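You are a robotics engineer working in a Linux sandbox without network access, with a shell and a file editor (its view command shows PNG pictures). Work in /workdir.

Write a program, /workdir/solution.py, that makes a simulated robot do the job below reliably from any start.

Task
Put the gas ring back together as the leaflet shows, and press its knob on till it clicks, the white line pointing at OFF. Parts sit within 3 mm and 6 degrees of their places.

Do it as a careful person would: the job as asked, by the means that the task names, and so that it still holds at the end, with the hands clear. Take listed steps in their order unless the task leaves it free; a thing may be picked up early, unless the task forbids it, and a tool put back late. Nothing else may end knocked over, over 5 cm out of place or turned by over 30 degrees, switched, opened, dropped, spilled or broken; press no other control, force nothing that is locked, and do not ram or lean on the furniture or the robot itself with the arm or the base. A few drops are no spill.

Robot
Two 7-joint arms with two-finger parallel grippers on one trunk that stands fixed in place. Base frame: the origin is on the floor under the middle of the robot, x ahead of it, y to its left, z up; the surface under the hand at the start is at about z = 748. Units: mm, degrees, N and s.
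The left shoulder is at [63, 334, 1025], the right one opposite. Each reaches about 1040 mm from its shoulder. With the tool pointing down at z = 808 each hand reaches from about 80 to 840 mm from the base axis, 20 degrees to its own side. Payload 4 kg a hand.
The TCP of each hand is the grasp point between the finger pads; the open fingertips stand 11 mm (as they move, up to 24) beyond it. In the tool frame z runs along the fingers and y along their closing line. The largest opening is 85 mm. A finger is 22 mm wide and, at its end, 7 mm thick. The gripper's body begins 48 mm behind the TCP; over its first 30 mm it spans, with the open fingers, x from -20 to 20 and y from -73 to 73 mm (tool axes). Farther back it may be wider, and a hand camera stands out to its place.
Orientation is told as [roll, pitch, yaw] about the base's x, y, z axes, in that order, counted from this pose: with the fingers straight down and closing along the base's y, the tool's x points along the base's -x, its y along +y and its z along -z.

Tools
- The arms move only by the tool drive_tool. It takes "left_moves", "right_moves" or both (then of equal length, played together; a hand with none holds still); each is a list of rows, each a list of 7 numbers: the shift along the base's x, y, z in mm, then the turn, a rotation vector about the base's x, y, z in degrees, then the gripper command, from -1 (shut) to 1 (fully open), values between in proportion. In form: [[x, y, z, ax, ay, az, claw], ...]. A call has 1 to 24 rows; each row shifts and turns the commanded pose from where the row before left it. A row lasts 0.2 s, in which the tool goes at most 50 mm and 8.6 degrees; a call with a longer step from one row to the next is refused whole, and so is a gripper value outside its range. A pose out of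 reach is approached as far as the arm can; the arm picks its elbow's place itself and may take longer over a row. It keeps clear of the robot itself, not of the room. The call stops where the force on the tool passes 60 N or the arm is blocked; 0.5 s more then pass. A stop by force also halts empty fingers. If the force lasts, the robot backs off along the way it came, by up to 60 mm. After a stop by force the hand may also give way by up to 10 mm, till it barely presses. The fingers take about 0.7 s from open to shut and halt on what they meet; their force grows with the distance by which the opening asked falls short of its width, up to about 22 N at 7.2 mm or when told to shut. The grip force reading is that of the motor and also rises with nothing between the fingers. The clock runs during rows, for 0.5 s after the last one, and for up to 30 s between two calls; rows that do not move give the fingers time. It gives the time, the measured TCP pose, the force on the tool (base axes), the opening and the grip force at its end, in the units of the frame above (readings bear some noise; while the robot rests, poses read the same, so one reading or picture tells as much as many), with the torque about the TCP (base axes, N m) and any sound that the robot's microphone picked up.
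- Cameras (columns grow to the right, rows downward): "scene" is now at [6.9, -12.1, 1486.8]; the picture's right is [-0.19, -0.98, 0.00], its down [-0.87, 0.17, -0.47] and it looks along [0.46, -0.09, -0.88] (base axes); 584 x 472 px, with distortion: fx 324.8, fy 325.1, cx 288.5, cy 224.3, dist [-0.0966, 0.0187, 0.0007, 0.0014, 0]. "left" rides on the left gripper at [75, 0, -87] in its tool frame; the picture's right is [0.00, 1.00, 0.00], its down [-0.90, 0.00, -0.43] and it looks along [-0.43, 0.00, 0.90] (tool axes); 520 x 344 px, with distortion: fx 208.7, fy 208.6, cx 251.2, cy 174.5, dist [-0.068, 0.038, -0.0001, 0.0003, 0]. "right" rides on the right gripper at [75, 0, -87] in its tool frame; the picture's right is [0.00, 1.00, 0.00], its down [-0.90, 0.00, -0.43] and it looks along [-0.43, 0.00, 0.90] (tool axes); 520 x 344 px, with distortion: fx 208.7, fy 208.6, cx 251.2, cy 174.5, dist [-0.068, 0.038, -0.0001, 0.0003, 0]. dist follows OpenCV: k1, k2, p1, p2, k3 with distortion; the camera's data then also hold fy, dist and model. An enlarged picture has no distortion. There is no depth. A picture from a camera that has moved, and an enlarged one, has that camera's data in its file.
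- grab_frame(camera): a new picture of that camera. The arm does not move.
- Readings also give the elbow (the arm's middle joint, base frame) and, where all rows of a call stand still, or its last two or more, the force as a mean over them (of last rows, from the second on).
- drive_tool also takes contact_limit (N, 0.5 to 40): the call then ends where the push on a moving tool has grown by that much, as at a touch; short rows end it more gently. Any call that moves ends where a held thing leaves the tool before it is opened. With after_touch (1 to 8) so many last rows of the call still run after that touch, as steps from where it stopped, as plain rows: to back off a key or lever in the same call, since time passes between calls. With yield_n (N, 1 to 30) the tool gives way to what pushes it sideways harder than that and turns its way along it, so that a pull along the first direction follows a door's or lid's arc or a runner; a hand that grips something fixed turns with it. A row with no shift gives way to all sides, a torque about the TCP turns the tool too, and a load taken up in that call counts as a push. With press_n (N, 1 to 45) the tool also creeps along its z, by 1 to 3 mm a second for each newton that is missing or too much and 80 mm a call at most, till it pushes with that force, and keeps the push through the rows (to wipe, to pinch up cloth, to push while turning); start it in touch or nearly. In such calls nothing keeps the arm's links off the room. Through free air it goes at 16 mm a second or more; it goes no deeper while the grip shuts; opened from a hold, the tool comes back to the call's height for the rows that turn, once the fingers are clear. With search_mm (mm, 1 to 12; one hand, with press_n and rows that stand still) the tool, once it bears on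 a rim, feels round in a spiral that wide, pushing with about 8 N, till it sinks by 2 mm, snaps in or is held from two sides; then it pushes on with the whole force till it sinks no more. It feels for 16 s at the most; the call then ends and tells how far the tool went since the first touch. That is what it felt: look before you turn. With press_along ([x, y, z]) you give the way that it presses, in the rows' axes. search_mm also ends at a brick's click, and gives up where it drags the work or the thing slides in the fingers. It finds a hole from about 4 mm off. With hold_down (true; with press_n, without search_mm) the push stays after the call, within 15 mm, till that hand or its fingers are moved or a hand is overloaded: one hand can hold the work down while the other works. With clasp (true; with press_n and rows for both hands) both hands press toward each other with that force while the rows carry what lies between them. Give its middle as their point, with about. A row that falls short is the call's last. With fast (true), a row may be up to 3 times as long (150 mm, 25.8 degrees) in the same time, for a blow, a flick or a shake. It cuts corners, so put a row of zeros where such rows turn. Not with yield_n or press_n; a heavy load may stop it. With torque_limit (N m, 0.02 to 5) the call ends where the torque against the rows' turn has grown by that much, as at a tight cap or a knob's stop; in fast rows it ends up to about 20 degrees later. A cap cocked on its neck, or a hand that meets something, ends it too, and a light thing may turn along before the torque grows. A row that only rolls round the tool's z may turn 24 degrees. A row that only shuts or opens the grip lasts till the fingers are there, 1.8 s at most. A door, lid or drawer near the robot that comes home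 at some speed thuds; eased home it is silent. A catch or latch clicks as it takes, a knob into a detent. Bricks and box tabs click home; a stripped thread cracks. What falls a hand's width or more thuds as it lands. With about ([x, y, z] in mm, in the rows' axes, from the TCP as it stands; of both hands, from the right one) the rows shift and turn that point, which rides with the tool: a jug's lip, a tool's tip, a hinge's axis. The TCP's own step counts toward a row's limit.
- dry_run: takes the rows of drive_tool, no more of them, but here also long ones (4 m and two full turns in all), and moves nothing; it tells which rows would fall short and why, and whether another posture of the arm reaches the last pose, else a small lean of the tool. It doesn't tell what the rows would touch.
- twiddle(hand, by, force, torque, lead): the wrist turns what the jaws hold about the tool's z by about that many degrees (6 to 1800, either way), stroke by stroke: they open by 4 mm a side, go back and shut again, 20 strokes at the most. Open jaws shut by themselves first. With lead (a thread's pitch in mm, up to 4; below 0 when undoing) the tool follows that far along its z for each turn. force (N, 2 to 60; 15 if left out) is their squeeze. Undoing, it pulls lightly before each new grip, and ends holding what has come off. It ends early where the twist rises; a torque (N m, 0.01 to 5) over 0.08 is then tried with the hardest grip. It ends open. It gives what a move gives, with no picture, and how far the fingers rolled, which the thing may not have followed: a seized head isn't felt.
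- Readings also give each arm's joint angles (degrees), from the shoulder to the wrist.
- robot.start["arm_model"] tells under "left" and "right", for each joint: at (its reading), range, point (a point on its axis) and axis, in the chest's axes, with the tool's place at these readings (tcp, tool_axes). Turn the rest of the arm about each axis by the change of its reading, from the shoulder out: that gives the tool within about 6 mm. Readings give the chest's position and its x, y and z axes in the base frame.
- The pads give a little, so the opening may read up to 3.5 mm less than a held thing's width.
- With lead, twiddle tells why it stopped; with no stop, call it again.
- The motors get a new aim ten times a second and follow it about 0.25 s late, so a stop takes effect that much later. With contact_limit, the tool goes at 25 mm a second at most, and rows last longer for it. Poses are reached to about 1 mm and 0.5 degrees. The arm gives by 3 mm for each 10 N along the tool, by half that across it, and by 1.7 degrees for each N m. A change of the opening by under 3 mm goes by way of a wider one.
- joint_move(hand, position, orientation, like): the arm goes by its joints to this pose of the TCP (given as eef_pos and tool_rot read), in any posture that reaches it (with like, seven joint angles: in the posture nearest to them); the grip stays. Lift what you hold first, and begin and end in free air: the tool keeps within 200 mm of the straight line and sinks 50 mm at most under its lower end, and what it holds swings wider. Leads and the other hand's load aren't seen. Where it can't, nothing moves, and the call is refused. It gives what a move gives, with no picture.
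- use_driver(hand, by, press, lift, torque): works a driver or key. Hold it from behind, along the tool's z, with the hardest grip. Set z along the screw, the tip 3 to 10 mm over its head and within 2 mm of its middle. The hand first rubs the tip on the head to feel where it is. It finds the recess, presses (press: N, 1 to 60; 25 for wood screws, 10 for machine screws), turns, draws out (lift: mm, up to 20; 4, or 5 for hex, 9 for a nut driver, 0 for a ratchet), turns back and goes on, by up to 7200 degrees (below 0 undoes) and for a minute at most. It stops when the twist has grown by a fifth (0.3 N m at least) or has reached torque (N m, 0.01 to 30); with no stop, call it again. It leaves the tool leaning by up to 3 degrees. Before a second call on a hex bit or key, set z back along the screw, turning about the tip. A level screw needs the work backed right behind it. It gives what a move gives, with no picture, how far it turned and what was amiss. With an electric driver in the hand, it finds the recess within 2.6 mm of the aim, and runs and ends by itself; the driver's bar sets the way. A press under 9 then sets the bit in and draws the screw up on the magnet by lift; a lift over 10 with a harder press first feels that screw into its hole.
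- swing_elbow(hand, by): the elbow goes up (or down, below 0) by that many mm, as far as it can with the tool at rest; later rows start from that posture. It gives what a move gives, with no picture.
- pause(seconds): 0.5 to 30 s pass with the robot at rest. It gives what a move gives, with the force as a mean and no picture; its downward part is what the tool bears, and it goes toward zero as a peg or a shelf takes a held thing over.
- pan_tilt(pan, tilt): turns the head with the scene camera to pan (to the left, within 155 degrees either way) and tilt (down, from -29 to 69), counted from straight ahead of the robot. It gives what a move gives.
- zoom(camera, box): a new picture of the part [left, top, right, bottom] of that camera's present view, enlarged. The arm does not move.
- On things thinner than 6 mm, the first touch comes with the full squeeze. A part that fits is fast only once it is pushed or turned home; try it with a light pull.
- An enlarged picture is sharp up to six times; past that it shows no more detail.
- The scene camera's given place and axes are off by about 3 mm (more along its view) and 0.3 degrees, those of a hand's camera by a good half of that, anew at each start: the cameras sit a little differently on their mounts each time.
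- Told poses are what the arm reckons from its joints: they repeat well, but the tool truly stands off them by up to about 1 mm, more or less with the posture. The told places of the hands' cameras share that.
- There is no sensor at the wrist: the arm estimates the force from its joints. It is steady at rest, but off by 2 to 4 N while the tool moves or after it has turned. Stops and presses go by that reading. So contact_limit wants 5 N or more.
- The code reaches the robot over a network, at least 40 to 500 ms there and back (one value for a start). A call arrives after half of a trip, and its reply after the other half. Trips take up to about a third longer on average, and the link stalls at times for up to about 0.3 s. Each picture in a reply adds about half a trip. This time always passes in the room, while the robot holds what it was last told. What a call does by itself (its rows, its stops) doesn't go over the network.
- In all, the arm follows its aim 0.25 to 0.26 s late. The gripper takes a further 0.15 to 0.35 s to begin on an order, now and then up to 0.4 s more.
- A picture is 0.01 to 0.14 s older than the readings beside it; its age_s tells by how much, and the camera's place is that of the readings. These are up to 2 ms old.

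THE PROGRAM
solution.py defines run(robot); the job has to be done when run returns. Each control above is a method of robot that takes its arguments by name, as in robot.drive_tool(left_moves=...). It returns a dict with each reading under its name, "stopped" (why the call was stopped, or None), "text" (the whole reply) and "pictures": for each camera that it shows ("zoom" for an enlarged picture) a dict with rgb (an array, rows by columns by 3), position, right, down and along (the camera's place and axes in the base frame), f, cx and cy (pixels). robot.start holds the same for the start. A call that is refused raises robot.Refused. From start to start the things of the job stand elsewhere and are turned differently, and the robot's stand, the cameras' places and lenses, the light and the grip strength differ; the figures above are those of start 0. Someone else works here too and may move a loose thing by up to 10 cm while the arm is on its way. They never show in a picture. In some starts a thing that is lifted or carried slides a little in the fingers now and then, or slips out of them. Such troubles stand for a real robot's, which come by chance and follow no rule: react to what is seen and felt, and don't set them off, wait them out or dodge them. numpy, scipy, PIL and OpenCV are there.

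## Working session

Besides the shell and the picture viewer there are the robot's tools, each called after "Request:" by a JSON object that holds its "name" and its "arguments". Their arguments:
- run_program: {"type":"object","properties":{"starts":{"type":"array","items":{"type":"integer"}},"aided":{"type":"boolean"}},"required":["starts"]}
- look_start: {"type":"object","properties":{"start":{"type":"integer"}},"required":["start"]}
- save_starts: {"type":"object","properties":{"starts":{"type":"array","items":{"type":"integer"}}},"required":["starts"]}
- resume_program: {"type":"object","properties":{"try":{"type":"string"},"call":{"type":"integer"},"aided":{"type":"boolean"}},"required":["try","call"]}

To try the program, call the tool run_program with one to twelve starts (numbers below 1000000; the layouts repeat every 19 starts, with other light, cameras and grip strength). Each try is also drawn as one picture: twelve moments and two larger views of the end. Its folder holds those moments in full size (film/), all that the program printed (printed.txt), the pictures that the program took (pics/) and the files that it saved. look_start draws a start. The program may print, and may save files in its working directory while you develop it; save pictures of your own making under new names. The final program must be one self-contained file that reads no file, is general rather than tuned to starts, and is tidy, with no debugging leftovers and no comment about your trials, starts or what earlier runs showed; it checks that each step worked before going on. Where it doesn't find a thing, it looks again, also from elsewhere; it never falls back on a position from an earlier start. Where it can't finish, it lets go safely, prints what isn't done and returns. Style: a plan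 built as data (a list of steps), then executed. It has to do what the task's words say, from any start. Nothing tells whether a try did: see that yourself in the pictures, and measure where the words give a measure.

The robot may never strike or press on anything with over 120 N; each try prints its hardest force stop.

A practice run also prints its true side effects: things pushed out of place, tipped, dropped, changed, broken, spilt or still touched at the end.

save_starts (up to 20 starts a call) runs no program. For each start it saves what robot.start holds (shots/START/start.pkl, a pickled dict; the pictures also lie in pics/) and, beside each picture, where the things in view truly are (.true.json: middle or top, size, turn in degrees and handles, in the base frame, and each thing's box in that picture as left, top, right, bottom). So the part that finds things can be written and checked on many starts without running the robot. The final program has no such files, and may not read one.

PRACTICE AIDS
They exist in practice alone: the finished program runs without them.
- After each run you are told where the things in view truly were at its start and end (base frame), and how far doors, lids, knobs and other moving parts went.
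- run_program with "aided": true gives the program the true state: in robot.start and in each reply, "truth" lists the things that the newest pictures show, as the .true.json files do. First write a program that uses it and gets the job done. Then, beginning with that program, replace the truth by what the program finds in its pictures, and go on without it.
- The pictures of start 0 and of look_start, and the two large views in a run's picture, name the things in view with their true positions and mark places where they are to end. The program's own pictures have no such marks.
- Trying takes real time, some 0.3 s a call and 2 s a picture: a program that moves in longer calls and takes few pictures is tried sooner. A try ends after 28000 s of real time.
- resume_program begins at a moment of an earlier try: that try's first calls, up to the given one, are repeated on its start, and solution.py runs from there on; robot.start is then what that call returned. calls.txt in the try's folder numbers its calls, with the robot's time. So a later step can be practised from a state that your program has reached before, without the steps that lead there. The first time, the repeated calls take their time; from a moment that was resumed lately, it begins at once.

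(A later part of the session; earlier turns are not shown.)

```bash
cd /workdir && cat > lg.sh <<'E'
#!/bin/bash
# lg.sh RUN [from-pattern] : compact log
grep -v -E 'see v[0-9]+_thing match .* seen (1.00|0.9[01]) .*tilt 0.0' runs/$1/log.txt | sed -E 's/ +/ /g; s/\[ /[/g; s/ \]/]/g; s/q \[[^]]*\] //' | cut -c1-${W:-210}
E
chmod +x lg.sh; ./lg.sh 009_start1 | awk '/MOVE burner head/{p=1} p' | grep -v -E '^\[[0-9. ]+\] [lr] [0-9]+ at' | head -130
```

```text
[56.4] MOVE burner head right gripcost 1.3 w 57.1 pick [493.22 -461.8 780.99] 139.89331577567413 [-6.35 -7.64 0.] strain 0.7 crowd 0.0 place 134.07530183116313 [-7.33 -7.29 -0.] strain 0.9 crowd 2.1 cpu 0.2
[62.6] see v028_locate_burner_head match 0.56 seen 1.00 [495.35 -463.78 761.64] yaw -85.6 tilt 0.3 d [-0.55 0.24 5.5] [0.23 -0.07 -0.5]
[67.7] r 9 {'contact_limit': 10} at [494.31 -461.3 787.02] err [1.64 0.33 0.52] [0.11 -0.05 0.07] F [1.9, -0.7, 0.5] w 71.3 tw -27 
[67.7] see v029_follow_burner_head match 0.64 seen 1.00 [495.51 -464.14 761.95] yaw -85.3 tilt 0.2 d [0.15 -0.36 0.3] [-0.51 -0.06 0.29]
[68.8] r 1 {'contact_limit': 10} at [492.11 -461.35 787.16] err [-0.56 0.28 0.42] [0. -0. 0.] F [1.2, -0.5, -1.3] w 71.3 tw -27 
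[76.7] see v030_follow_burner_head match 0.68 seen 0.92 [528.54 -101.36 876.03] yaw -90.6 tilt 0.6 d [0.19 0. -0.24] [-0.03 -0.02 0.09]
[76.7] see v031_thing match 0.59 seen 0.55 [528.48 -100.7 822.46] yaw -0.9 tilt 0.2 d [-0.25 0.61 -0.98] [-0.01 0.14 -0.01]
[78.2] see v032_follow_burner_head match 0.69 seen 0.92 [527.97 -100.73 864.12] yaw -91.2 tilt 0.5 d [-0.08 0.44 0.34] [0.05 -0.05 -0.14]
[78.2] see v033_thing match 0.56 seen 0.55 [528.47 -100.35 822.62] yaw -1.0 tilt 0.0 d [-0. 0.35 0.16] [0.11 0.17 -0.03]
[78.2] misfit place burner head [0.63 34.5 0.44 0.25]
[79.4] see v034_follow_burner_head match 0.68 seen 0.92 [528.78 -100.94 862.97] yaw -91.1 tilt 0.4 d [-0.25 -0.55 -0.43] [-0.25 0.16 0.01]
[79.4] see v035_thing match 0.57 seen 0.55 [528.44 -100.7 822.5] yaw -0.9 tilt 0.1 d [-0.03 -0.35 -0.13] [-0. 0.08 0.03]
[79.4] misfit place burner head [0.41 33.47 0.3 0.19]
[80.6] see v036_follow_burner_head match 0.69 seen 0.92 [527.52 -99.98 861.03] yaw -90.6 tilt 0.1 d [0.06 0.2 0.1] [-0.03 0.05 -0.1]
[80.6] see v037_thing match 0.57 seen 0.54 [528.25 -100.79 822.5] yaw -0.9 tilt 0.1 d [-0.19 -0.09 0.] [0. 0.03 0.01]
[80.6] misfit place burner head [1.12 31.53 0.21 0.3]
[81.9] see v038_follow_burner_head match 0.68 seen 0.92 [529.38 -101.28 859.98] yaw -91.2 tilt 0.1 d [0.04 0.13 -0.23] [0.01 0.03 -0.14]
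[81.9] see v039_thing match 0.58 seen 0.53 [528.56 -100.7 822.51] yaw -0.9 tilt 0.1 d [0.31 0.09 0.01] [-0.06 -0.03 0.02]
[81.9] misfit place burner head [1.01 30.47 0.25 0.26]
[87.4] r 21 {'contact_limit': 8} at [526.19 -98.11 856.46] err [0.44 -0.28 2.27] [0.19 0.25 0.19] F [-1.4, -0.6, 2.8] w 55.9 tw -78 {'stopped in row 21 (right hand)': "the force on the tool changed by as much a
[87.4] see v040_follow_burner_head match 0.68 seen 0.87 [528.8 -100.93 831.25] yaw -90.7 tilt 0.3 d [-0.11 -0.06 0.23] [-0.45 -0.33 -0.11]
[87.4] see v041_thing match 0.51 seen 0.56 [528.5 -100.55 822.89] yaw -0.9 tilt 0.2 d [-0.06 0.14 0.37] [0.19 0.1 -0.04]
[87.4] misfit place burner head [0.46 1.37 0.47 0.21]
[91.5] see v042_follow_burner_head match 0.64 seen 0.95 [528.98 -101.13 830.9] yaw -90.7 tilt 0.4 d [0.17 -0.2 -0.35] [-0.11 -0. 0.02]
[91.5] see v043_thing match 0.60 seen 0.80 [528.58 -100.82 822.04] yaw -0.9 tilt 0.4 d [0.07 -0.26 -0.85] [0.22 0.03 0.03]
[91.5] misfit check burner head [0.46 1.87 0.79 0.2]
[91.5] MOVE flame crown right gripcost 1.3 w 58.1 pick [343.53 -428.24 779.82] 89.98747143429566 [10.24 0.14 -0.] strain 0.6 crowd 0.0 place 134.10313395720883 [7.49 7.16 0.] strain 1.0 crowd 1.8 cpu 0.4
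[96.2] see v044_locate_flame_crown match 0.51 seen 1.00 [343.52 -425.03 759.14] yaw 0.0 tilt 3.3 d [0.05 -0.36 2.92] [-3.26 -1.35 0.]
[99.9] r 9 {'contact_limit': 10} at [342.08 -427.26 782.89] err [-0.94 -0. -0.01] [0.33 0.12 0.03] F [0.3, 0.3, -0.3] w 70.8 tw -64 
[99.9] see v045_follow_flame_crown match 0.74 seen 1.00 [342.93 -424.76 761.56] yaw 0.0 tilt 0.1 d [-0.6 0.27 2.42] [2.9 1.19 0.03]
[101.2] r 2 {'contact_limit': 10} at [343.09 -428.13 785.34] err [0.08 0.08 0.1] [-0.1 -0.1 -0.01] F [-0.8, -1.0, -0.5] w 70.8 tw -64 
[109.4] see v046_follow_flame_crown match 0.73 seen 0.96 [529.63 -100.21 869.7] yaw 44.0 tilt 0.9 d [0.22 0.5 0.41] [0.35 -0.34 0.04]
[109.4] see v047_thing match 0.53 seen 0.60 [528.58 -100.88 823.37] yaw -0.9 tilt 0.2 d [0.01 -0.06 1.33] [-0.47 -0.32 -0.01]
[110.9] see v048_follow_flame_crown match 0.76 seen 0.96 [528.74 -101.4 859.82] yaw 44.1 tilt 0.2 d [-0. -0.15 -0.27] [-0.05 0.07 -0.]
[110.9] see v049_thing match 0.53 seen 0.64 [528.57 -101.13 823.55] yaw -0.9 tilt 0.4 d [-0.01 -0.25 0.18] [-0.17 -0.13 0.02]
[110.9] misfit place flame crown [0.22 13.26 0.39 0.]
[113.9] r 10 {'contact_limit': 8} at [531.13 -104.24 870.29] err [0.05 -0.52 0.84] [0.13 -0.05 -0.02] F [-1.4, -1.2, -0.6] w 58.1 tw -68 
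[113.9] see v050_follow_flame_crown match 0.72 seen 0.86 [529.09 -101.47 846.73] yaw 44.2 tilt 0.1 d [0.22 0.16 0.15] [0.2 0.25 0.03]
[113.9] see v051_thing match 0.50 seen 0.62 [528.72 -101.07 823.47] yaw -0.9 tilt 0.5 d [0.15 0.05 -0.08] [-0.06 -0.03 0.01]
[113.9] misfit place flame crown [0.31 0.25 0.52 0.]
[118.5] see v052_follow_flame_crown match 0.69 seen 0.91 [528.73 -101.6 846.54] yaw 44.2 tilt 0.0 d [-0.36 -0.12 -0.18] [-0.1 0.07 -0.]
[118.5] see v053_thing match 0.55 seen 0.71 [528.43 -101.05 822.87] yaw -0.9 tilt 0.8 d [-0.29 0.02 -0.6] [-0.26 -0.23 -0.06]
[118.5] misfit check flame crown [0.56 0.66 0.81 0.]
[118.5] MOVE burner cap right gripcost 1.3 w 56.9 pick [387.74 76.26 778.86] -104.23020232470346 [10.74 -11.84 0.] strain 0.7 crowd 0.0 place -135.86550783444864 [6.31 -7.69 0.] strain 0.8 crowd 2.5 cpu 0.5
[124.5] see v054_locate_burner_cap match 0.92 seen 1.00 [392.59 81.55 761.02] yaw -0.2 tilt 2.1 d [0.14 1.48 5.13] [-3.09 8.87 -0.35]
[124.5] MOVE burner cap right gripcost 0.0 w 56.9 pick [392.41 82.36 782.89] -120.17534328889231 [-2.1 -0.47 -0.] strain 0.9 crowd 0.0 place -135.93714937002684 [-0.65 -0.51 0.] strain 0.9 crowd 3.4 cpu 0.3
[126.9] see v055_locate_burner_cap match 0.90 seen 1.00 [392.3 81.63 761.33] yaw -0.2 tilt 0.4 d [-0.29 0.08 0.31] [1.74 0.6 -0.01]
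[130.6] r 9 {'contact_limit': 10} at [391.79 81.83 783.37] err [-0.56 0.06 0.16] [-0.09 -0.1 0.18] F [0.6, 1.0, 0.5] w 70.3 tw 8 
[130.6] see v056_follow_burner_cap match 0.89 seen 1.00 [392.3 81.67 761.55] yaw -0.1 tilt 0.2 d [0. 0.04 0.22] [0.16 0.01 0.08]
[137.7] see v057_follow_burner_cap match 0.77 seen 0.81 [527.3 -101.59 881.07] yaw -15.8 tilt 0.3 d [-0.25 0.11 -0.27] [-0.01 -0.03 0.17]
[137.7] see v058_thing match 0.60 seen 0.48 [528.29 -101.3 822.9] yaw -1.0 tilt 0.4 d [-0.14 -0.25 0.03] [0.3 0.36 -0.05]
[139.1] see v059_follow_burner_cap match 0.68 seen 0.81 [529.12 -101.26 870.78] yaw -15.8 tilt 0.7 d [-0.16 -0.04 0.06] [-0.25 0.07 -0.1]
[139.1] see v060_thing match 0.59 seen 0.48 [528.45 -101.32 823.46] yaw -1.0 tilt 0.4 d [0.16 -0.02 0.56] [0. 0.13 0.01]
[139.1] misfit place burner cap [0.61 12.32 0.46 0.]
[140.3] see v061_follow_burner_cap match 0.71 seen 0.81 [528.75 -102.15 869.47] yaw -16.1 tilt 0.6 d [-0.1 0.03 -0.14] [-0.07 -0.11 0.19]
[140.3] see v062_thing match 0.59 seen 0.48 [528.2 -101.09 823.19] yaw -1.0 tilt 0.3 d [-0.24 0.24 -0.27] [0.01 -0. -0.02]
[140.3] misfit place burner cap [0.52 11.28 0.22 0.]
[141.5] see v063_follow_burner_cap match 0.73 seen 0.81 [528.94 -101.25 868.07] yaw -15.7 tilt 0.1 d [0.04 0.17 -0.04] [0.06 0. -0.09]
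[141.5] see v064_thing match 0.59 seen 0.48 [528.27 -101.22 823.34] yaw -1.0 tilt 0.3 d [0.07 -0.14 0.16] [-0.01 -0.01 0.04]
[141.5] misfit place burner cap [0.55 9.73 0.24 0.]
[142.8] see v065_follow_burner_cap match 0.72 seen 0.81 [527.97 -102.41 866.54] yaw -15.6 tilt 0.1 d [0.14 -0.14 0.36] [-0.09 -0.02 0.07]
[142.8] see v066_thing match 0.59 seen 0.48 [528.52 -101.41 823.46] yaw -1.0 tilt 0.3 d [0.24 -0.19 0.12] [-0. 0.03 -0.]
[142.8] misfit place burner cap [1.15 8.07 0.2 0.]
[145.0] r 6 {'contact_limit': 8} at [529.56 -101.35 881.02] err [0.63 0.51 1.27] [-0.22 -0.01 -0.12] F [-1.2, 1.3, 2.6] w 56.9 tw 17 
[145.0] see v067_follow_burner_cap match 0.73 seen 0.81 [529.53 -101.66 858.72] yaw -16.0 tilt 0.3 d [-0.17 -0.15 -0.17] [0.2 -0.05 -0.01]
[145.0] see v068_thing match 0.61 seen 0.47 [528.46 -101.3 823.29] yaw -1.0 tilt 0.4 d [-0.06 0.11 -0.17] [-0.01 0.04 0.01]
[145.0] misfit place burner cap [0.58 0.43 0.14 0.]
[149.4] see v069_follow_burner_cap match 0.80 seen 1.00 [529.28 -101.49 858.64] yaw -16.0 tilt 0.1 d [-0.25 0.17 -0.09] [0.17 0.08 0.02]
[149.4] see v070_thing match 0.61 seen 0.53 [528.22 -101.09 822.74] yaw -1.0 tilt 0.2 d [-0.25 0.21 -0.56] [0.19 -0.18 -0.05]
[149.4] misfit check burner cap [0.71 0.9 0.15 0.]
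[153.7] MOVE pan support left gripcost 0.0 w 68.9 pick [509.57 206.42 818.08] -135.8065550119241 [-0.02 -0.04 -0.] strain 0.8 crowd 0.0 place -136.00251430953216 [-0.17 -0.14 0.] strain 1.1 crowd 2.0 cpu 0.1
[157.5] see v071_locate_pan_support match 0.75 seen 0.91 [553.57 158.9 757.83] yaw 44.0 tilt 0.3 d [-3.73 1.55 3.77] [0.09 0.31 -0.2]
[161.4] l 9 {'contact_limit': 10} at [505.99 208.57 821.94] err [-0.37 0.54 -0.24] [0.07 0.01 0.21] F [0.8, -0.2, 0.7] w 85.2 tw 60 
[161.4] see v072_follow_pan_support match 0.73 seen 0.71 [553.61 158.71 758.01] yaw 44.0 tilt 0.3 d [0.04 -0.2 0.18] [-0.03 0.01 -0.02]
[162.4] l 1 {'contact_limit': 10} at [505.9 207.44 822.18] err [-0.52 -0.39 -0.04] [0. 0. -0.] F [0.0, -0.9, -0.8] w 85.2 tw 60 
[169.7] see v073_follow_pan_support match 0.71 seen 0.66 [527.32 -100.69 870.26] yaw 43.6 tilt 0.1 d [0. 0.23 0.17] [0.11 0.1 0.03]
[169.7] see v074_thing match 0.53 seen 0.73 [526.87 -100.47 819.28] yaw -1.0 tilt 0.2 d [-1.35 0.62 -3.45] [0.14 -0.03 0.05]
[172.1] see v075_follow_pan_support match 0.67 seen 0.66 [526.93 -100.26 831.03] yaw 44.1 tilt 0.3 d [-0.19 -0.18 0.38] [0.02 -0.05 -0.1]
[172.1] see v076_thing match 0.52 seen 0.60 [526.85 -100.75 819.81] yaw -1.0 tilt 0.3 d [-0.01 -0.28 0.53] [0.16 -0.1 -0.01]
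[172.1] misfit place pan support [0.53 11.22 0.07 0.07]
[173.3] see v077_follow_pan_support match 0.67 seen 0.66 [526.99 -100.34 828.62] yaw 44.1 tilt 0.2 d [-0.41 -0.02 -0.18] [-0.04 0.09 -0.13]
[173.3] see v078_thing match 0.51 seen 0.59 [526.88 -100.63 819.83] yaw -1.0 tilt 0.3 d [0.03 0.12 0.02] [0.04 0.03 -0.02]
[173.3] misfit place pan support [0.34 8.78 0.13 0.08]
[175.8] l 7 {'contact_limit': 8} at [478.15 -52.37 883.29] err [-0.62 -0.65 0.81] [0.01 -0.38 -0.02] F [-0.1, 0.2, -2.9] w 68.9 tw 87 
[175.8] see v079_follow_pan_support match 0.66 seen 0.65 [527.03 -101.54 820.16] yaw 44.1 tilt 0.6 d [0.16 -0.35 -0.1] [-0.1 0.06 -0.04]
[175.8] see v080_thing match 0.50 seen 0.55 [526.83 -100.58 819.82] yaw -1.0 tilt 0.3 d [-0.05 0.04 -0.01] [-0.05 -0.05 0.01]
[175.8] misfit place pan support [0.98 0.33 0.3 0.03]
[179.9] see v081_follow_pan_support match 0.68 seen 0.85 [526.66 -101.49 818.88] yaw 44.0 tilt 0.3 d [-0.36 0.05 -1.28] [0.01 0.86 -0.07]
[179.9] see v082_thing match 0.54 seen 0.73 [526.69 -100.68 818.54] yaw -0.9 tilt 0.7 d [-0.15 -0.1 -1.29] [0.53 0.46 0.05]
[179.9] misfit check pan support [0.81 0.35 0.54 0.08]
[185.1] MOVE trivet right gripcost 0.0 w 6.0 pick [384.27 -308.45 782.24] 179.2797747715369 [0.25 0.01 -0.] strain 0.5 crowd 0.0 place 179.07514909349604 [0.65 0.17 0.] strain 0.9 crowd 0.7 cpu 0.2
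[189.6] see v083_locate_trivet match 0.67 seen 0.93 [401.54 -307.14 761.09] yaw -0.8 tilt 0.6 d [-1.72 1.43 6.86] [-0.48 0.58 -0.11]
[193.6] r 9 {'contact_limit': 10} at [383.55 -306.88 789.62] err [0.72 -0.13 0.33] [-0.16 -0.08 0.04] F [-1.6, -0.6, 0.3] w 19.2 tw -6 
[193.6] see v084_follow_trivet match 0.71 seen 0.81 [401.84 -307.41 761.69] yaw -0.7 tilt 0.3 d [0.31 -0.27 0.6] [0.18 -0.88 0.12]
[194.6] r 1 {'contact_limit': 10} at [382.59 -306.96 789.9] err [-0.07 0.1 0.26] [0. 0. -0.1] F [-0.1, -0.1, -0.4] w 19.2 tw -6 
[201.0] see v085_follow_trivet match 0.69 seen 0.72 [526.6 -101.98 898.57] yaw -1.2 tilt 0.9 d [-0.1 -0.03 0.05] [0.18 0.39 -0.38]
[201.0] see v086_thing match 0.56 seen 0.65 [528.27 -101.11 822.54] yaw -0.8 tilt 0.2 d [1.58 -0.43 4.01] [-0.67 0.05 0.11]
[202.3] see v087_follow_trivet match 0.68 seen 0.72 [528.87 -102.57 891.71] yaw -0.9 tilt 0.2 d [0.24 0.2 0.27] [-0.04 -0.16 -0.23]
[202.3] see v088_thing match 0.58 seen 0.62 [528.14 -101. 822.24] yaw -0.8 tilt 0.2 d [-0.13 0.11 -0.3] [-0.09 -0.02 -0.03]
[202.3] misfit place trivet [1.03 15.46 0.11 0.06]
[203.6] see v089_follow_trivet match 0.67 seen 0.72 [527.48 -101.72 889.45] yaw -0.9 tilt 0.2 d [-0.63 -0.48 -0.43] [-0.09 0.07 -0.08]
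[203.6] see v090_thing match 0.57 seen 0.62 [527.99 -101.23 822.59] yaw -0.8 tilt 0.2 d [-0.15 -0.24 0.34] [0. -0.01 0.01]
[203.6] misfit place trivet [0.75 12.86 0.09 0.08]
[204.8] see v091_follow_trivet match 0.67 seen 0.72 [528.73 -101.78 888.16] yaw -1.0 tilt 0.2 d [0.24 -0.13 0.36] [-0.03 -0.02 -0.14]
[204.8] see v092_thing match 0.58 seen 0.61 [528.16 -101.16 822.38] yaw -0.8 tilt 0.2 d [0.18 0.07 -0.21] [0.03 0.01 -0.]
[204.8] misfit place trivet [0.36 11.78 0.07 0.13]
[206.1] see v093_follow_trivet match 0.68 seen 0.72 [528.7 -101.63 886.21] yaw -1.0 tilt 0.2 d [0.19 0.07 0.2] [-0. -0.02 -0.14]
[206.1] see v094_thing match 0.57 seen 0.60 [528.37 -100.98 822.49] yaw -0.9 tilt 0.2 d [0.21 0.18 0.11] [-0.06 -0.01 -0.02]
[206.1] misfit place trivet [0.13 9.72 0.07 0.14]
[208.7] r 8 {'contact_limit': 8} at [509.81 -100.77 905.21] err [0.15 0.34 1.31] [0.16 -0.13 0.35] F [-0.9, 0.2, -0.7] w 6.0 tw -28 
[208.7] see v095_follow_trivet match 0.68 seen 0.72 [528.85 -101.26 877.02] yaw -0.5 tilt 0.2 d [0.07 -0.17 -0.06] [0.03 0.08 -0.03]
[208.7] see v096_thing match 0.56 seen 0.60 [528.39 -101.06 822.46] yaw -0.9 tilt 0.2 d [0.02 -0.08 -0.03] [0.02 -0.05 -0.]
[208.7] misfit place trivet [0.61 0.57 0.25 0.4]
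[212.8] see v097_follow_trivet match 0.64 seen 0.92 [528.49 -101.2 877.04] yaw -0.5 tilt 0.4 d [-0.36 0.06 0.02] [0.09 -0.51 -0.06]
[212.8] see v098_thing match 0.56 seen 0.74 [528.37 -100.97 822.4] yaw -0.8 tilt 0.1 d [-0.01 0.09 -0.06] [0.04 -0.13 0.02]
[212.8] misfit check trivet [0.52 0.64 0.49 0.32]
[212.8] MOVE knob right gripcost 0.0 w 10.8 pick [378.58 182.38 795.84] -44.73676925189282 [0.08 -0.19 0.] strain 1.1 crowd 0.0 place 179.16772678234798 [-0.07 0.02 -0.] strain 0.7 crowd 1.4 cpu 0.1
[219.1] see v099_locate_knob match 0.81 seen 1.00 [378.16 183.84 761.56] yaw 135.3 tilt 0.1 d [-0.55 1.4 6.26] [0.02 0.25 0.04]
[224.3] r 9 {'contact_limit': 10} at [377.97 183.61 802.43] err [-0.23 -0.16 0.33] [-0.16 -0.13 -0.11] F [1.2, -1.5, 1.3] w 25.9 tw 76 
[224.3] see v100_follow_knob match 0.87 seen 0.78 [377.96 183.87 761.56] yaw 135.3 tilt 0.1 d [-0.21 0.03 -0.01] [-0.17 -0.02 0.04]
[233.3] see v101_follow_knob match 0.93 seen 0.48 [381.26 -99.28 869.92] yaw -1.0 tilt 0.7 d [-0.32 0.47 -0.63] [-0.05 -0.69 -0.32]
[233.3] see v102_thing match 0.63 seen 0.32 [529.03 -101.15 822.41] yaw -0.8 tilt 0.2 d [0.65 -0.19 0.01] [0.19 -0.23 0.04]
[235.0] see v103_follow_knob match 0.89 seen 0.48 [382.24 -99.79 843.15] yaw -1.0 tilt 0.1 d [0.3 0.01 0.52] [-0.1 0.03 -0.03]
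[235.0] see v104_thing match 0.64 seen 0.28 [529.04 -101.24 822.54] yaw -0.8 tilt 0.3 d [0.01 -0.09 0.13] [0.08 -0. 0.01]
[235.0] misfit place knob [0.67 19.15 0.24 0.2]
[236.2] see v105_follow_knob match 0.90 seen 0.48 [381.45 -98.34 840.98] yaw -0.4 tilt 0.2 d [-0.11 -0.03 -0.26] [0.02 0.04 -0.05]
[236.2] see v106_thing match 0.63 seen 0.27 [528.94 -101.2 822.5] yaw -0.8 tilt 0.3 d [-0.09 0.03 -0.03] [0.03 0.01 -0.]
[236.2] misfit place knob [0.95 16.99 0.12 0.39]
[237.4] see v107_follow_knob match 0.91 seen 0.48 [381.22 -99.67 839.49] yaw -0.9 tilt 0.1 d [-0.2 -0.12 0.15] [-0.05 0.06 -0.09]
[237.4] see v108_thing match 0.62 seen 0.26 [528.7 -101.49 822.58] yaw -0.8 tilt 0.4 d [-0.24 -0.28 0.07] [0.04 -0.04 -0.01]
```

```bash
cd /workdir && W=420 ./lg.sh 009_start1 | awk '/v108_thing/{p=1} p' | grep -v 'locate' | head -32; echo ======; W=300 ./lg.sh 009_start2 | awk '/MOVE knob/{p=1} p' | head -24; echo =====; W=330 ./lg.sh 009_start3 | awk '/MOVE burner head/{p=1} p' | head -40
```

```text
[237.4] see v108_thing match 0.62 seen 0.26 [528.7 -101.49 822.58] yaw -0.8 tilt 0.4 d [-0.24 -0.28 0.07] [0.04 -0.04 -0.01]
[237.4] misfit place knob [0.27 15.54 0.24 0.07]
[240.1] r 8 {'contact_limit': 8} at [382.14 -99.69 868.97] err [0.26 -0.19 -0.07] [0.32 -0.24 -0.17] F [-0.5, 0.9, 0.9] w 10.8 tw -37 
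[242.3] r 8 {'press_n': 15, 'press_along': [0.0, 0.0, -1.0]} at [381.74 -99.09 865.47] err [-0.4 0.6 -3.5] [-0. -0.2 0.1] F [-3.9, -0.9, 15.1] w 10.8 tw -37 {'heard': 'snap'} 
[242.3] ['t: 242.3', 'left_eef_pos: [379.8, 578.5, 1050.7]'] ['head pan, tilt: [0.0, 58.0]', 'heard: snap']
[244.5] r 8 {'press_n': 25, 'press_along': [0.0, 0.0, -1.0]} at [381.64 -99.09 865.47] err [-0.1 0. 0.] [0.1 -0. -0.1] F [-5.9, -3.0, 24.8] w 10.8 tw -37 
[244.5] ['t: 244.5', 'left_eef_pos: [379.6, 578.5, 1050.8]'] ['chest axes: [[1.0, 0.0, 0.0004], [0.0, 1.0, 0.0], [-0.0004, 0.0, 1.0]]', 'head pan, tilt: [0.0, 58.0]']
[246.7] r 8 {'press_n': 35, 'press_along': [0.0, 0.0, -1.0]} at [381.64 -99.09 865.47] err [0. 0. 0.] [0.1 -0.1 0.] F [-8.4, -4.5, 33.5] w 10.8 tw -37 
[246.7] ['t: 246.7', 'left_eef_pos: [379.5, 578.5, 1050.8]'] ['chest axes: [[1.0, 0.0, 0.0006], [0.0, 1.0, 0.0], [-0.0006, 0.0, 1.0]]', 'head pan, tilt: [0.0, 58.0]']
[246.7] see v109_follow_knob match 0.85 seen 0.47 [381.65 -98.82 824.3] yaw -1.2 tilt 0.1 d [0.05 -0.2 -0.01] [-0.74 0.73 -0.38]
[246.7] see v110_thing match 0.59 seen 0.26 [529. -101. 822.55] yaw -0.8 tilt 0.3 d [0.3 0.49 -0.03] [-0.06 0.02 0.04]
[246.7] misfit place knob [0.27 0.32 0.24 0.45]
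[248.9] r 1 at [381.71 -99.03 865.18] err [0. 0. -0.1] [0. 0.1 0.] F [-3.0, -1.7, -0.1] w 25.9 tw -37 
[250.5] r 5 at [382.11 -99.63 862.38] err [0.4 -0.45 -14.8] [-0.4 0.31 0.] F [-1.9, 1.0, 0.3] w 25.7 tw -37 
[250.5] SETBACK the right hand did not get there: out of reach
[254.9] r 18 at [379.11 -581.63 1049.88] err [-0.89 -1.63 -0.12] [-0.04 -0.22 0.1] F [0.0, -0.7, 0.1] w 25.7 tw 0 
[254.9] see v113_thing match 0.91 seen 0.93 [714.63 -12.85 747.76] yaw 2.0 tilt 0.0 d [-1.33 -3.37 -0.24] [0. 0.01 2.03]
[254.9] dry run left [668.79 35.33 788.26] (np.float64(-4.3314832734208215), array([-5.69, 7.86, -0.])) left hand would fall short: row 5 (row 5: joint 4 at its end (1 is at the shoulder); short by 10.0 mm and 3.0 degrees; another posture of the arm reaches the last pose)
[254.9] MOVE knob left gripcost 18.7 w 32.5 pick [673.08 39.39 790.75] -15.277620029242561 [-15.21 9.46 -0.] strain 11.5 crowd 0.0 place -135.75267534974418 [-27.91 28.63 0.] strain 1.0 crowd 1.4 cpu 0.1
[269.8] l 37 at [683.35 54.49 846.91] err [0.52 -0.57 -0.94] [0.13 0.44 -0.06] F [0.9, 2.8, 4.8] w 46.3 tw -179 
[269.8] SETBACK neither hand can grip the knob and bring it to its place
[276.8] l 37 at [567.95 251.8 977.46] err [187.95 -328.2 -72.54] [9.56 -11.37 -145.04] F [0.6, 0.7, 0.5] w 46.3 tw -101 
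[276.8] SETBACK the left hand did not get there: out of reach
[281.8] l 22 at [379.75 580.1 1048.46] err [-0.25 0.1 -1.54] [0.26 -0.18 -0.1] F [0.3, -1.0, -0.4] w 46.3 tw 0 
======
[242.2] MOVE knob left gripcost 0.0 w 10.8 pick [379.66 336.73 802.92] -153.39613352845464 [0.34 0.16 0.] strain 0.5 crowd 0.0 place 0.5570789680718955 [-0.02 -0.14 -0.] strain 2.5 crowd 1.4 cpu 0.1
[246.4] l 12 at [379.83 335.18 862.42] err [-0. -1.18 -0.5] [-0.26 0.1 0.2] F [-0.4, -0.2, 0.0] w 26.4 tw 27 
[246.4] see v097_locate_knob match 0.78 seen 1.00 [381.75 337.98 759.12] yaw -152.7 tilt 0.2 d [2.2 1.02 -3.28] [-0.53 -0.12 0.71]
[249.4] l 2 at [381.5 338.65 834.55] err [-0.31 0.42 -0.1] [0.27 0.22 -0.01] F [0.2, 0.5, 0.4] w 26.4 tw 27 
[251.9] l 9 {'contact_limit': 10} at [381.9 337.85 799.45] err [0.12 -0.27 -0.2] [-0.26 -0.28 -0.01] F [-2.5, -0.7, -0.4] w 26.4 tw 26 
[251.9] see v098_follow_knob match 0.83 seen 0.78 [381.64 338.1 759.08] yaw -153.4 tilt 0.1 d [-0.11 0.12 -0.04] [0.21 0.08 -0.74]
[253.5] l 1 at [381.97 338.1 799.81] err [0.1 0.1 0.3] [0. 0. 0.] F [-2.8, -0.8, -0.7] w 11.2 tw 26 
[254.7] l 3 at [381.97 338.4 819.91] err [0. 0.3 0.1] [-0. -0. 0.1] F [-2.4, -0.4, -1.1] w 11.2 tw 26 
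[262.8] l 34 at [375.97 57.8 910.31] err [-0.59 0.13 -0.18] [-0.05 -0.17 -0.09] F [-0.5, -0.3, -1.7] w 10.9 tw -137 
[262.8] see v099_follow_knob match 0.89 seen 0.26 [375.95 57.88 870.36] yaw 0.2 tilt 0.6 d [-0.31 0.26 0.48] [0.61 -0.06 -0.28]
[262.8] see v100_thing match 0.68 seen 0.05 [523.37 59.81 819.56] yaw 1.2 tilt 0.2 d [-0.68 0.87 -2.86] [0.13 0.02 0.6]
[262.8] see v101_thing match 0.68 seen 0.05 [523.36 59.77 819.56] yaw 1.1 tilt 0.2 d [-0.68 0.83 -2.86] [0.13 0.02 0.58]
[262.8] SETBACK the gas ring is not where it was
[272.0] l 36 at [381.24 337.36 823.98] err [-0.49 -0.61 -0.08] [0.44 -0.12 -0.02] F [-2.1, 0.2, -0.9] w 10.9 tw 28 
[275.2] l 13 {'contact_limit': 8} at [381.94 338.16 799.78] err [0.21 0.19 0.72] [-0.09 -0.17 -0.12] F [0.8, -0.6, 2.9] w 10.9 tw 27 
[276.5] l 1 at [381.54 337.96 798.58] err [-0.4 -0.2 -1.2] [0. 0. 0.] F [1.0, -0.4, 1.3] w 25.6 tw 27 
[277.7] l 3 at [381.64 338.06 811.58] err [0.14 0.12 1.] [0. -0. 0.] F [0.8, -1.3, -2.3] w 25.6 tw 27 
[279.0] l 3 at [381.24 337.86 846.38] err [-0.29 -0.14 -0.2] [-0.09 -0.05 -0.] F [0.0, -1.0, -1.2] w 25.6 tw 27 
[282.2] l 12 at [380.44 580.46 1049.78] err [0.44 0.46 -0.22] [-0.01 0.5 0.1] F [0.6, -0.1, -0.8] w 25.6 tw 0 
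[282.2] see v105_locate_knob match 0.89 seen 1.00 [380.38 337.56 761.24] yaw -152.5 tilt 0.4 d [6.26 6.79 4.24] [-0.04 0.5 -152.52]
[282.2] MOVE knob left gripcost 0.0 w 10.8 pick [380.46 337.31 801.77] -152.5167781021777 [0.35 0.11 0.] strain 0.5 crowd 0.0 place 0.9428982661222837 [0.01 -0.02 0.] strain 2.5 crowd 1.4 cpu 0.1
[291.1] l 12 at [380.04 336.26 861.88] err [-0.54 -0.68 0.11] [-0.08 -0.2 0.02] F [1.8, -0.5, -0.4] w 25.6 tw 27 
[291.1] see v106_locate_knob match 0.82 seen 1.00 [381.61 337.95 759.16] yaw -153.7 tilt 0.5 d [1.23 0.39 -2.09] [0.09 0.13 -1.14]
[294.1] l 2 at [382.52 337.36 834.63] err [0.59 -0.01 -0.05] [-0.17 0.12 0.16] F [2.0, -0.2, -0.2] w 25.6 tw 26 
=====
[83.8] MOVE burner head right gripcost 1.3 w 57.1 pick [497.16 -344.91 772.3] -49.546664476377536 [-6.93 -6.8 -0.] strain 1.8 crowd 0.0 place 89.39214035648374 [9.95 -0.34 0.] strain 2.1 crowd 2.1 cpu 0.2
[89.9] r 16 at [489.78 -337.91 831.34] err [-0.29 -0.22 -0.11] [-0.16 -0.15 0.01] F [1.8, -0.3, -0.4] w 71.8 tw 125 
[89.9] see v027_locate_burner_head match 0.58 seen 1.00 [501.48 -346.12 749.62] yaw 130.2 tilt 0.4 d [1.9 1.16 2.17] [-0.43 0.02 -0.32]
[93.4] r 2 at [495.12 -338.3 808.21] err [0.13 0.75 -0.71] [0.25 0.32 0.26] F [2.1, -0.3, -0.8] w 71.8 tw 126 
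[96.2] r 9 {'contact_limit': 10} at [498.42 -344.2 774.21] err [-0.67 -0.66 -0.24] [-0.21 -0.07 0.16] F [1.1, -0.4, -0.7] w 71.8 tw 126 
[96.2] see v028_follow_burner_head match 0.61 seen 1.00 [501.44 -346.24 749.53] yaw 130.3 tilt 0.1 d [-0.05 -0.12 -0.09] [-0.22 0.21 0.08]
[98.0] r 1 {'contact_limit': 10} at [499.54 -343.41 774.54] err [0.44 0.05 0.29] [0. 0. -0.1] F [-0.6, -1.8, 1.3] w 71.8 tw 126 
[100.5] r 1 at [499.34 -343.51 774.64] err [-0.2 -0.1 0.1] [-0.06 0.08 -0.32] F [-0.5, -0.5, 1.3] w 55.9 tw 125 
[102.0] r 3 at [499.34 -343.41 794.44] err [0. 0.1 -0.2] [0.08 0.06 0.] F [-2.7, 0.0, 0.3] w 55.9 tw 125 
[104.2] r 37 at [499.24 -341.41 900.04] err [-58.1 -409.73 -0.63] [1.15 0.28 -140.19] F [-0.7, -0.6, 1.5] w 0.0 tw 124 {'stopped in row 7 (right hand)': 'the held thing left the tool; the commanded pose is now the measured one'} stopped in row 7 (right hand): the held thing left the tool; the commanded pose is now the measured o
[104.2] SETBACK the right hand did not get there: stopped in row 7 (right hand): the held thing left the tool; the commanded pose is now the measured one
[111.5] r 27 at [379.44 -581.01 1048.94] err [-0.56 -1.01 -1.06] [0.19 0.24 -0.2] F [-3.8, 0.4, -0.4] w 0.0 tw -0 
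[111.5] see v032_locate_pan_support match 0.67 seen 1.00 [581.84 330.48 760.36] yaw 44.5 tilt 0.2 d [-0.36 1.71 3.36] [0.17 -0.1 44.49]
[111.5] see v033_locate_flame_crown match 0.51 seen 1.00 [360.05 -285.72 755.67] yaw 0.0 tilt 0.3 d [7.84 -4.5 -1.33] [0.2 0.28 0.]
[111.5] see v034_locate_burner_head match 0.21 seen 1.00 [415.9 249.99 759.66] yaw 18.1 tilt 23.7 d [5.69 4.72 2.66] [0.78 23.81 17.8]
[111.5] see v035_locate_burner_head match 0.62 seen 1.00 [498.2 -345.93 748.85] yaw 133.3 tilt 0.9 d [9.33 -7.21 -8.15] [0.13 -1.11 133.31]
[111.5] see v036_locate_trivet match 0.58 seen 1.00 [430.45 -136.49 758.] yaw -0.5 tilt 0.6 d [0.75 2.24 1.] [0.65 -0. -0.46]
[111.5] see v037_locate_burner_cap match 0.76 seen 1.00 [418.05 249.4 757.73] yaw -0.0 tilt 0.4 d [9.34 5.12 0.73] [0.06 -0.38 -0.]
[111.5] see v038_locate_knob match 0.87 seen 1.00 [411.24 396.81 758.45] yaw 74.4 tilt 0.4 d [5.7 5.53 1.45] [-0.32 -0.2 74.39]
[111.5] MOVE burner head right gripcost 1.3 w 57.1 pick [495.68 -343.74 773.72] -46.75108416798695 [-6.43 -7.11 0.] strain 1.9 crowd 0.0 place 89.32796385874529 [10.02 -0.14 0.] strain 2.1 crowd 2.1 cpu 0.2
[136.2] r 28 at [487.44 -336.41 833.04] err [-0.82 0.62 0.16] [0.13 0.23 0.1] F [-1.6, -0.7, 0.3] w 71.0 tw 129 
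[136.2] see v039_locate_burner_head match 0.58 seen 1.00 [501.22 -345.45 749.85] yaw 133.1 tilt 0.3 d [3.03 0.48 1.] [-0.61 0. -0.18]
[140.0] r 2 at [495.09 -340.09 809.32] err [0.68 -1.39 0.16] [-0.11 -0.03 -0.08] F [-1.8, -0.6, 1.2] w 71.0 tw 128 
[142.6] r 9 {'contact_limit': 10} at [498.79 -342.69 776.82] err [0.08 0.3 2.13] [-0.04 -0.11 -0.17] F [1.5, -2.7, 1.4] w 71.0 tw 129 
[142.6] see v040_follow_burner_head match 0.62 seen 1.00 [501.26 -345.53 749.6] yaw 133.1 tilt 0.0 d [0.04 -0.08 -0.25] [-0.24 0.22 -0.02]
[144.6] r 2 {'contact_limit': 10} at [498.42 -343.03 772.46] err [-0.29 0.09 -2.15] [0.01 0.14 0.08] F [-0.2, -1.4, 1.2] w 71.0 tw 129 
[146.8] r 1 at [498.52 -342.33 772.66] err [0.1 0.7 0.2] [0. 0. 0.] F [1.5, -0.6, 0.9] w 55.9 tw 129 
[148.3] r 3 at [498.32 -342.33 793.26] err [-0.2 0. 0.6] [0. 0. 0.] F [1.5, -1.9, -0.3] w 55.9 tw 129 
[150.6] r 37 at [499.52 -335.43 896.46] err [-57.97 -402.51 0.11] [1.3 0.72 -139.92] F [0.0, -0.5, 0.4] w 0.0 tw 124 {'stopped in row 7 (right hand)': 'the held thing left the tool; the commanded pose is now the measured one'} stopped in row 7 (right hand): the held thing left the tool; the commanded pose is now the measured one
[150.6] SETBACK the right hand did not get there: stopped in row 7 (right hand): the held thing left the tool; the commanded pose is now the measured one
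[157.8] r 27 at [379.32 -580.03 1048.76] err [-0.68 -0.03 -1.24] [0.02 -0.14 0.2] F [-1.9, 1.1, 0.0] w 0.0 tw 0 
[157.8] see v044_locate_pan_support match 0.67 seen 1.00 [581.82 330.47 760.39] yaw 44.5 tilt 0.2 d [-0.44 1.66 3.39] [0.18 -0.11 44.48]
[157.8] see v045_locate_flame_crown match 0.51 seen 1.00 [360.04 -285.71 755.67] yaw 0.0 tilt 0.4 d [7.79 -4.51 -1.33] [0.09 0.39 0.]
[157.8] see v046_locate_burner_head match 0.22 seen 1.00 [419.53 252.22 753.93] yaw 18.0 tilt 24.7 d [9.28 6.92 -3.07] [-2.83 24.63 17.73]
[157.8] see v047_locate_burner_head match 0.63 seen 1.00 [508.63 -359. 747.93] yaw 119.0 tilt 0.9 d [14.71 -13.64 -9.07] [0.14 -1.04 118.98]
[157.8] see v048_locate_trivet match 0.59 seen 1.00 [430.33 -136.46 758.23] yaw -0.4 tilt 0.7 d [0.57 2.23 1.23] [0.67 0.01 -0.42]
[157.8] see v049_locate_burner_cap match 0.75 seen 1.00 [417.93 249.34 757.91] yaw 0.0 tilt 0.3 d [9.18 5.04 0.91] [0.2 -0.28 0.]
[157.8] see v050_locate_knob match 0.87 seen 1.00 [411.26 396.84 758.4] yaw 74.4 tilt 0.3 d [5.67 5.54 1.4] [-0.33 -0.17 74.36]
[157.8] MOVE burner head right gripcost 1.3 w 57.1 pick [506.78 -356.27 772.8] -61.07238599791179 [-7.95 -5.18 -0.] strain 1.3 crowd 0.0 place 89.3580548541029 [10.02 -0.13 -0.] strain 2.1 crowd 2.1 cpu 0.2
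[182.3] r 26 at [501.32 -348.03 833.26] err [-0.06 -0.05 1.28] [-0.07 -0.16 0.05] F [1.0, 1.1, 1.0] w 71.8 tw 115 
```

```bash
cd /workdir && W=330 ./lg.sh 009_start3 | awk '/^\[182.3\]/{p=1} p' | head -30; W=250 ./lg.sh 009_start3 | awk '/MOVE drip/{p=1} /MOVE burner head/{p=0} p' | head -50; head -5 runs/009_start3/calls.txt | cut -c1-300
```

```text
[182.3] r 26 at [501.32 -348.03 833.26] err [-0.06 -0.05 1.28] [-0.07 -0.16 0.05] F [1.0, 1.1, 1.0] w 71.8 tw 115 
[182.3] see v051_locate_burner_head match 0.59 seen 1.00 [511.06 -358.42 749.77] yaw 118.7 tilt 0.3 d [2.43 0.58 1.84] [-0.56 0.17 -0.26]
[185.7] r 2 at [506.23 -350.59 808.7] err [-0.04 -0.33 -0.41] [0.03 0.1 0.31] F [0.6, -0.2, 1.4] w 71.8 tw 115 
[188.5] r 9 {'contact_limit': 10} at [509.43 -354.89 774.8] err [0.14 0.56 0.18] [-0.06 0.05 -0.19] F [0.4, 0.3, -1.0] w 71.8 tw 115 
[188.5] see v052_follow_burner_head match 0.62 seen 1.00 [511.19 -358.55 749.54] yaw 118.7 tilt 0.1 d [0.13 -0.12 -0.24] [-0.22 0.09 -0.03]
[191.4] r 1 at [509.62 -355.13 774.85] err [0.1 -0.1 0.1] [0.04 0.13 -0.02] F [-0.7, -0.2, -1.7] w 55.9 tw 115 
[192.9] r 3 at [509.12 -355.73 795.35] err [-0.5 -0.6 0.5] [0.05 -0.09 0.02] F [-0.6, -0.2, -3.3] w 55.9 tw 115 
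[202.0] r 36 at [555.52 67.77 898.55] err [-1.4 0.76 -0.06] [0.01 -0.09 -0.3] F [-1.2, -0.6, -3.0] w 55.5 tw -126 
[202.0] see v053_follow_burner_head match 0.47 seen 0.95 [555.77 72.25 872.93] yaw -89.7 tilt 0.8 d [-0.13 0.6 -0.41] [0.76 -0.15 1.21]
[202.0] see v054_thing match 0.59 seen 0.59 [558.18 72.67 821.73] yaw -0.6 tilt 0.5 d [0.92 1.76 1.33] [-0.54 0.03 0.03]
[204.5] r 1 at [558.89 70.08 889.14] err [0.84 0.61 -0.19] [0.33 0.16 0.45] F [-2.3, 0.9, -3.5] w 55.5 tw -127 
[204.5] see v055_follow_burner_head match 0.48 seen 0.95 [558.5 73.31 863.17] yaw -90.4 tilt 0.2 d [-0.33 -0.41 -0.28] [-0.01 -0.09 -0.18]
[204.5] see v056_thing match 0.57 seen 0.58 [558.23 72.53 821.63] yaw -0.6 tilt 0.8 d [0.05 -0.14 -0.11] [-0.22 0.09 0.01]
[204.5] misfit place burner head [0.31 34.56 0.58 0.2]
[210.7] r 24 {'contact_limit': 8} at [557.72 72.12 866.23] err [-0.6 2.81 12.41] [0.57 -0.03 -0.12] F [0.7, 4.4, 1.0] w 55.5 tw -128 {'stopped in row 20 (right hand)': "the force on the tool changed by as much as was asked; the commanded pose now lies on the row's line, as far along as the tool got"} stopped in row 20 (right han
[210.7] see v057_follow_burner_head match 0.48 seen 0.93 [558.13 71.91 841.71] yaw -89.1 tilt 23.6 d [0.36 -3.94 1.29] [-23.41 -1.36 1.57]
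[210.7] see v058_thing match 0.54 seen 0.54 [558.1 72.41 821.74] yaw -0.6 tilt 1.1 d [-0.13 -0.11 0.11] [-0.34 0.07 0.01]
[210.7] misfit place burner head [0.88 12.96 22.5 1.4]
[214.1] r 6 at [558.01 69.7 888.9] err [0.2 -2.7 -0.44] [-0.5 -0.08 -0.02] F [1.2, 0.5, -0.5] w 55.5 tw -128 
[214.1] see v059_follow_burner_head match 0.53 seen 0.93 [558.41 68.32 864.84] yaw -87.4 tilt 24.0 d [0.1 -0.62 0.52] [0. 0.78 1.54]
[214.1] see v060_thing match 0.57 seen 0.60 [558.21 72.18 821.58] yaw -0.6 tilt 1.0 d [0.11 -0.24 -0.16] [0.13 -0. 0.02]
[217.3] r 5 at [558.17 63.4 887.39] err [-0.04 -0.84 1.08] [-0.07 0.22 -0.16] F [-1.8, -0.3, -1.6] w 55.5 tw -121 
[217.3] see v061_follow_burner_head match 0.54 seen 0.93 [558.22 72.67 863.93] yaw -90.8 tilt 1.0 d [0.06 0.52 -0.61] [0.03 -0.06 -0.11]
[217.3] see v062_thing match 0.51 seen 0.69 [558.23 72.11 822.73] yaw -0.7 tilt 0.5 d [0.01 -0.06 1.16] [0.48 -0.23 -0.12]
[217.3] misfit place burner head [0.21 34.2 0.63 0.15]
[222.8] r 24 {'contact_limit': 8} at [556.25 65.11 868.3] err [-1.78 2.09 16.48] [-0.35 0. 0.24] F [-2.2, 0.3, 1.4] w 55.1 tw -121 {'stopped in row 16 (right hand)': "the force on the tool changed by as much as was asked; the commanded pose now lies on the row's line, as far along as the tool got"} stopped in row 16 (right hand)
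[222.8] see v063_follow_burner_head match 0.52 seen 0.95 [555.46 69.76 846.82] yaw -89.0 tilt 14.4 d [-0.87 -4.28 1.37] [-13.4 2.18 1.47]
[222.8] see v064_thing match 0.52 seen 0.63 [558.38 71.79 822.6] yaw -0.7 tilt 0.5 d [0.15 -0.33 -0.13] [-0.01 0.01 -0.]
[222.8] misfit place burner head [3.66 17.2 13.88 1.74]
[225.9] r 5 at [558.7 63.57 887.34] err [2.3 -1. -0.1] [0.09 -0.09 0.05] F [-0.1, 0.4, -2.3] w 55.1 tw -120 
[45.5] MOVE drip dish right gripcost 0.0 w 4.3 pick [529.45 -146.35 785.04] -105.0 [0.28 -0.18 0.] strain 0.8 crowd 0.0 place -75.60340856409118 [0.1 -0.1 0.] strain 1.0 crowd 1.7 cpu 0.3
[51.9] r 21 at [528.9 -146.57 844.78] err [-0.36 0.08 -0.26] [0.15 -0.14 0.1] F [-3.7, 1.7, -0.4] w 20.4 tw 53 
[51.9] see v013_locate_drip_dish match 0.63 seen 0.87 [601.94 -164.18 759.37] yaw -0.0 tilt 0.5 d [-1.5 1.83 5.18] [-0.2 -0.31 -0.]
[54.0] r 2 at [527.43 -144.47 824.7] err [-0.05 -0.01 -0.05] [-0.15 0.2 0.] F [-3.9, 1.1, 0.3] w 20.4 tw 53 
[56.7] r 9 {'contact_limit': 10} at [527.73 -144.47 790.1] err [-0.05 -0.05 0.35] [-0.08 0.08 0.1] F [0.3, -0.4, -0.3] w 20.4 tw 53 
[56.7] see v014_follow_drip_dish match 0.64 seen 0.67 [601.77 -163.89 760.63] yaw -0.0 tilt 0.4 d [-0.17 0.29 1.26] [-0.43 0.7 -0.01]
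[58.7] r 2 {'contact_limit': 10} at [527.5 -144.28 792.09] err [-0.52 -0.3 0.12] [-0. -0. -0.] F [-1.1, 1.1, 0.3] w 20.4 tw 53 
[60.2] r 1 at [527.4 -144.28 791.89] err [-0.1 0. -0.2] [-0.01 -0.41 -0.1] F [-0.6, 0.7, 0.8] w 4.1 tw 53 
[61.7] r 3 at [528. -144.18 811.69] err [0.6 0.1 -0.2] [-0. -0. -0.] F [-0.1, 0.3, -0.3] w 4.1 tw 53 
[65.6] r 15 at [482.1 52.12 899.09] err [-1.25 0.36 0.04] [0.07 0.26 -0.41] F [0.3, 0.5, 0.4] w 3.3 tw 62 
[65.6] see v015_follow_drip_dish match 0.59 seen 0.70 [556.67 68.48 866.74] yaw 29.0 tilt 1.3 d [0.19 -2.82 -0.9] [-0.21 1.17 0.]
[65.6] see v016_thing match 0.69 seen 0.55 [558.41 71.75 822.51] yaw -0.6 tilt 0.3 d [0.59 0.24 2.6] [-0.21 -0.14 -0.02]
[68.8] r 5 at [483.83 54.68 867.44] err [0.5 -0.04 -0.45] [-0.12 -0.13 0.1] F [0.6, -0.7, 0.6] w 3.3 tw 61 
[68.8] see v017_follow_drip_dish match 0.54 seen 0.70 [558.9 71.98 835.96] yaw 29.5 tilt 1.2 d [0.19 0.1 -1.13] [1.27 -0.13 0.09]
[68.8] see v018_thing match 0.66 seen 0.54 [558.22 71.95 822.72] yaw -0.6 tilt 0.4 d [-0.19 0.19 0.21] [0.07 -0.16 0.03]
[68.8] misfit place drip dish [0.77 13.24 1.11 0.]
[71.1] r 1 at [483.03 55.66 867.46] err [0.19 0.13 -0.22] [0.07 0.01 0.13] F [1.8, 0.3, -0.2] w 3.3 tw 61 
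[71.1] see v019_follow_drip_dish match 0.59 seen 0.70 [557.6 72.13 836.65] yaw 29.4 tilt 0.9 d [-0.73 -0.09 1.23] [-0.84 0.11 -0.08]
[71.1] see v020_thing match 0.67 seen 0.55 [558.23 71.88 822.78] yaw -0.6 tilt 0.4 d [0.01 -0.06 0.06] [0.04 -0. 0.03]
[71.1] misfit place drip dish [0.59 13.88 0.85 0.]
[73.6] r 1 at [483.03 54.59 865.62] err [-0.28 -0.29 0.81] [-0.04 0.25 0.09] F [1.5, 0.8, 1.2] w 3.3 tw 61 
[73.6] see v021_follow_drip_dish match 0.63 seen 0.70 [558.14 72.09 834.69] yaw 29.4 tilt 0.3 d [0.32 0.43 -0.14] [-0.19 -0.01 -0.09]
[73.6] see v022_thing match 0.67 seen 0.55 [558.42 71.83 822.77] yaw -0.6 tilt 0.4 d [0.19 -0.06 -0.] [-0.02 0.01 -0.03]
[73.6] misfit place drip dish [0.33 11.92 0.34 0.]
[77.7] r 9 {'contact_limit': 8} at [483.36 54.89 853.01] err [-0.08 0.4 0.67] [0.15 -0.2 0.01] F [1.8, -0.4, 3.1] w 3.3 tw 61 
[77.7] see v023_follow_drip_dish match 0.64 seen 0.58 [558.24 72.06 823.24] yaw 29.3 tilt 0.6 d [-0.12 -0.17 0.31] [-0.13 0.02 -0.09]
[77.7] see v024_thing match 0.65 seen 0.61 [558.46 72.01 822.92] yaw -0.6 tilt 0.3 d [0.03 0.19 0.14] [0.13 0.13 -0.01]
[77.7] misfit place drip dish [0.22 0.32 0.35 0.]
[80.4] r 1 at [483.32 55.08 852.04] err [-0.1 0.2 -1.] [-0.1 -0.03 0.] F [1.6, -0.4, -1.0] w 20.0 tw 61 
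[82.3] r 5 at [483.72 55.48 863.24] err [0.86 0.54 -0.79] [0.1 0.03 -0.] F [1.7, -0.6, -1.6] w 20.0 tw 61 
[83.8] r 3 at [481.92 54.18 899.04] err [-0.47 -0.83 0.83] [0. -0. -0.1] F [2.5, -0.6, -2.0] w 20.0 tw 61 
[83.8] see v025_follow_drip_dish match 0.65 seen 0.68 [558.09 71.84 821.36] yaw 29.5 tilt 0.3 d [-0.15 -0.22 -1.88] [-0.13 0.86 0.11]
[83.8] see v026_thing match 0.65 seen 0.72 [558.13 71.61 822.66] yaw -0.6 tilt 0.2 d [-0.33 -0.4 -0.26] [-0.17 0.02 -0.03]
[83.8] misfit check drip dish [0.23 -1.3 0.52 0.]
1 5.5 s drive_tool
2 8.1 s drive_tool
3 13.8 s drive_tool
4 16.3 s drive_tool
5 17.8 s pan_tilt
```

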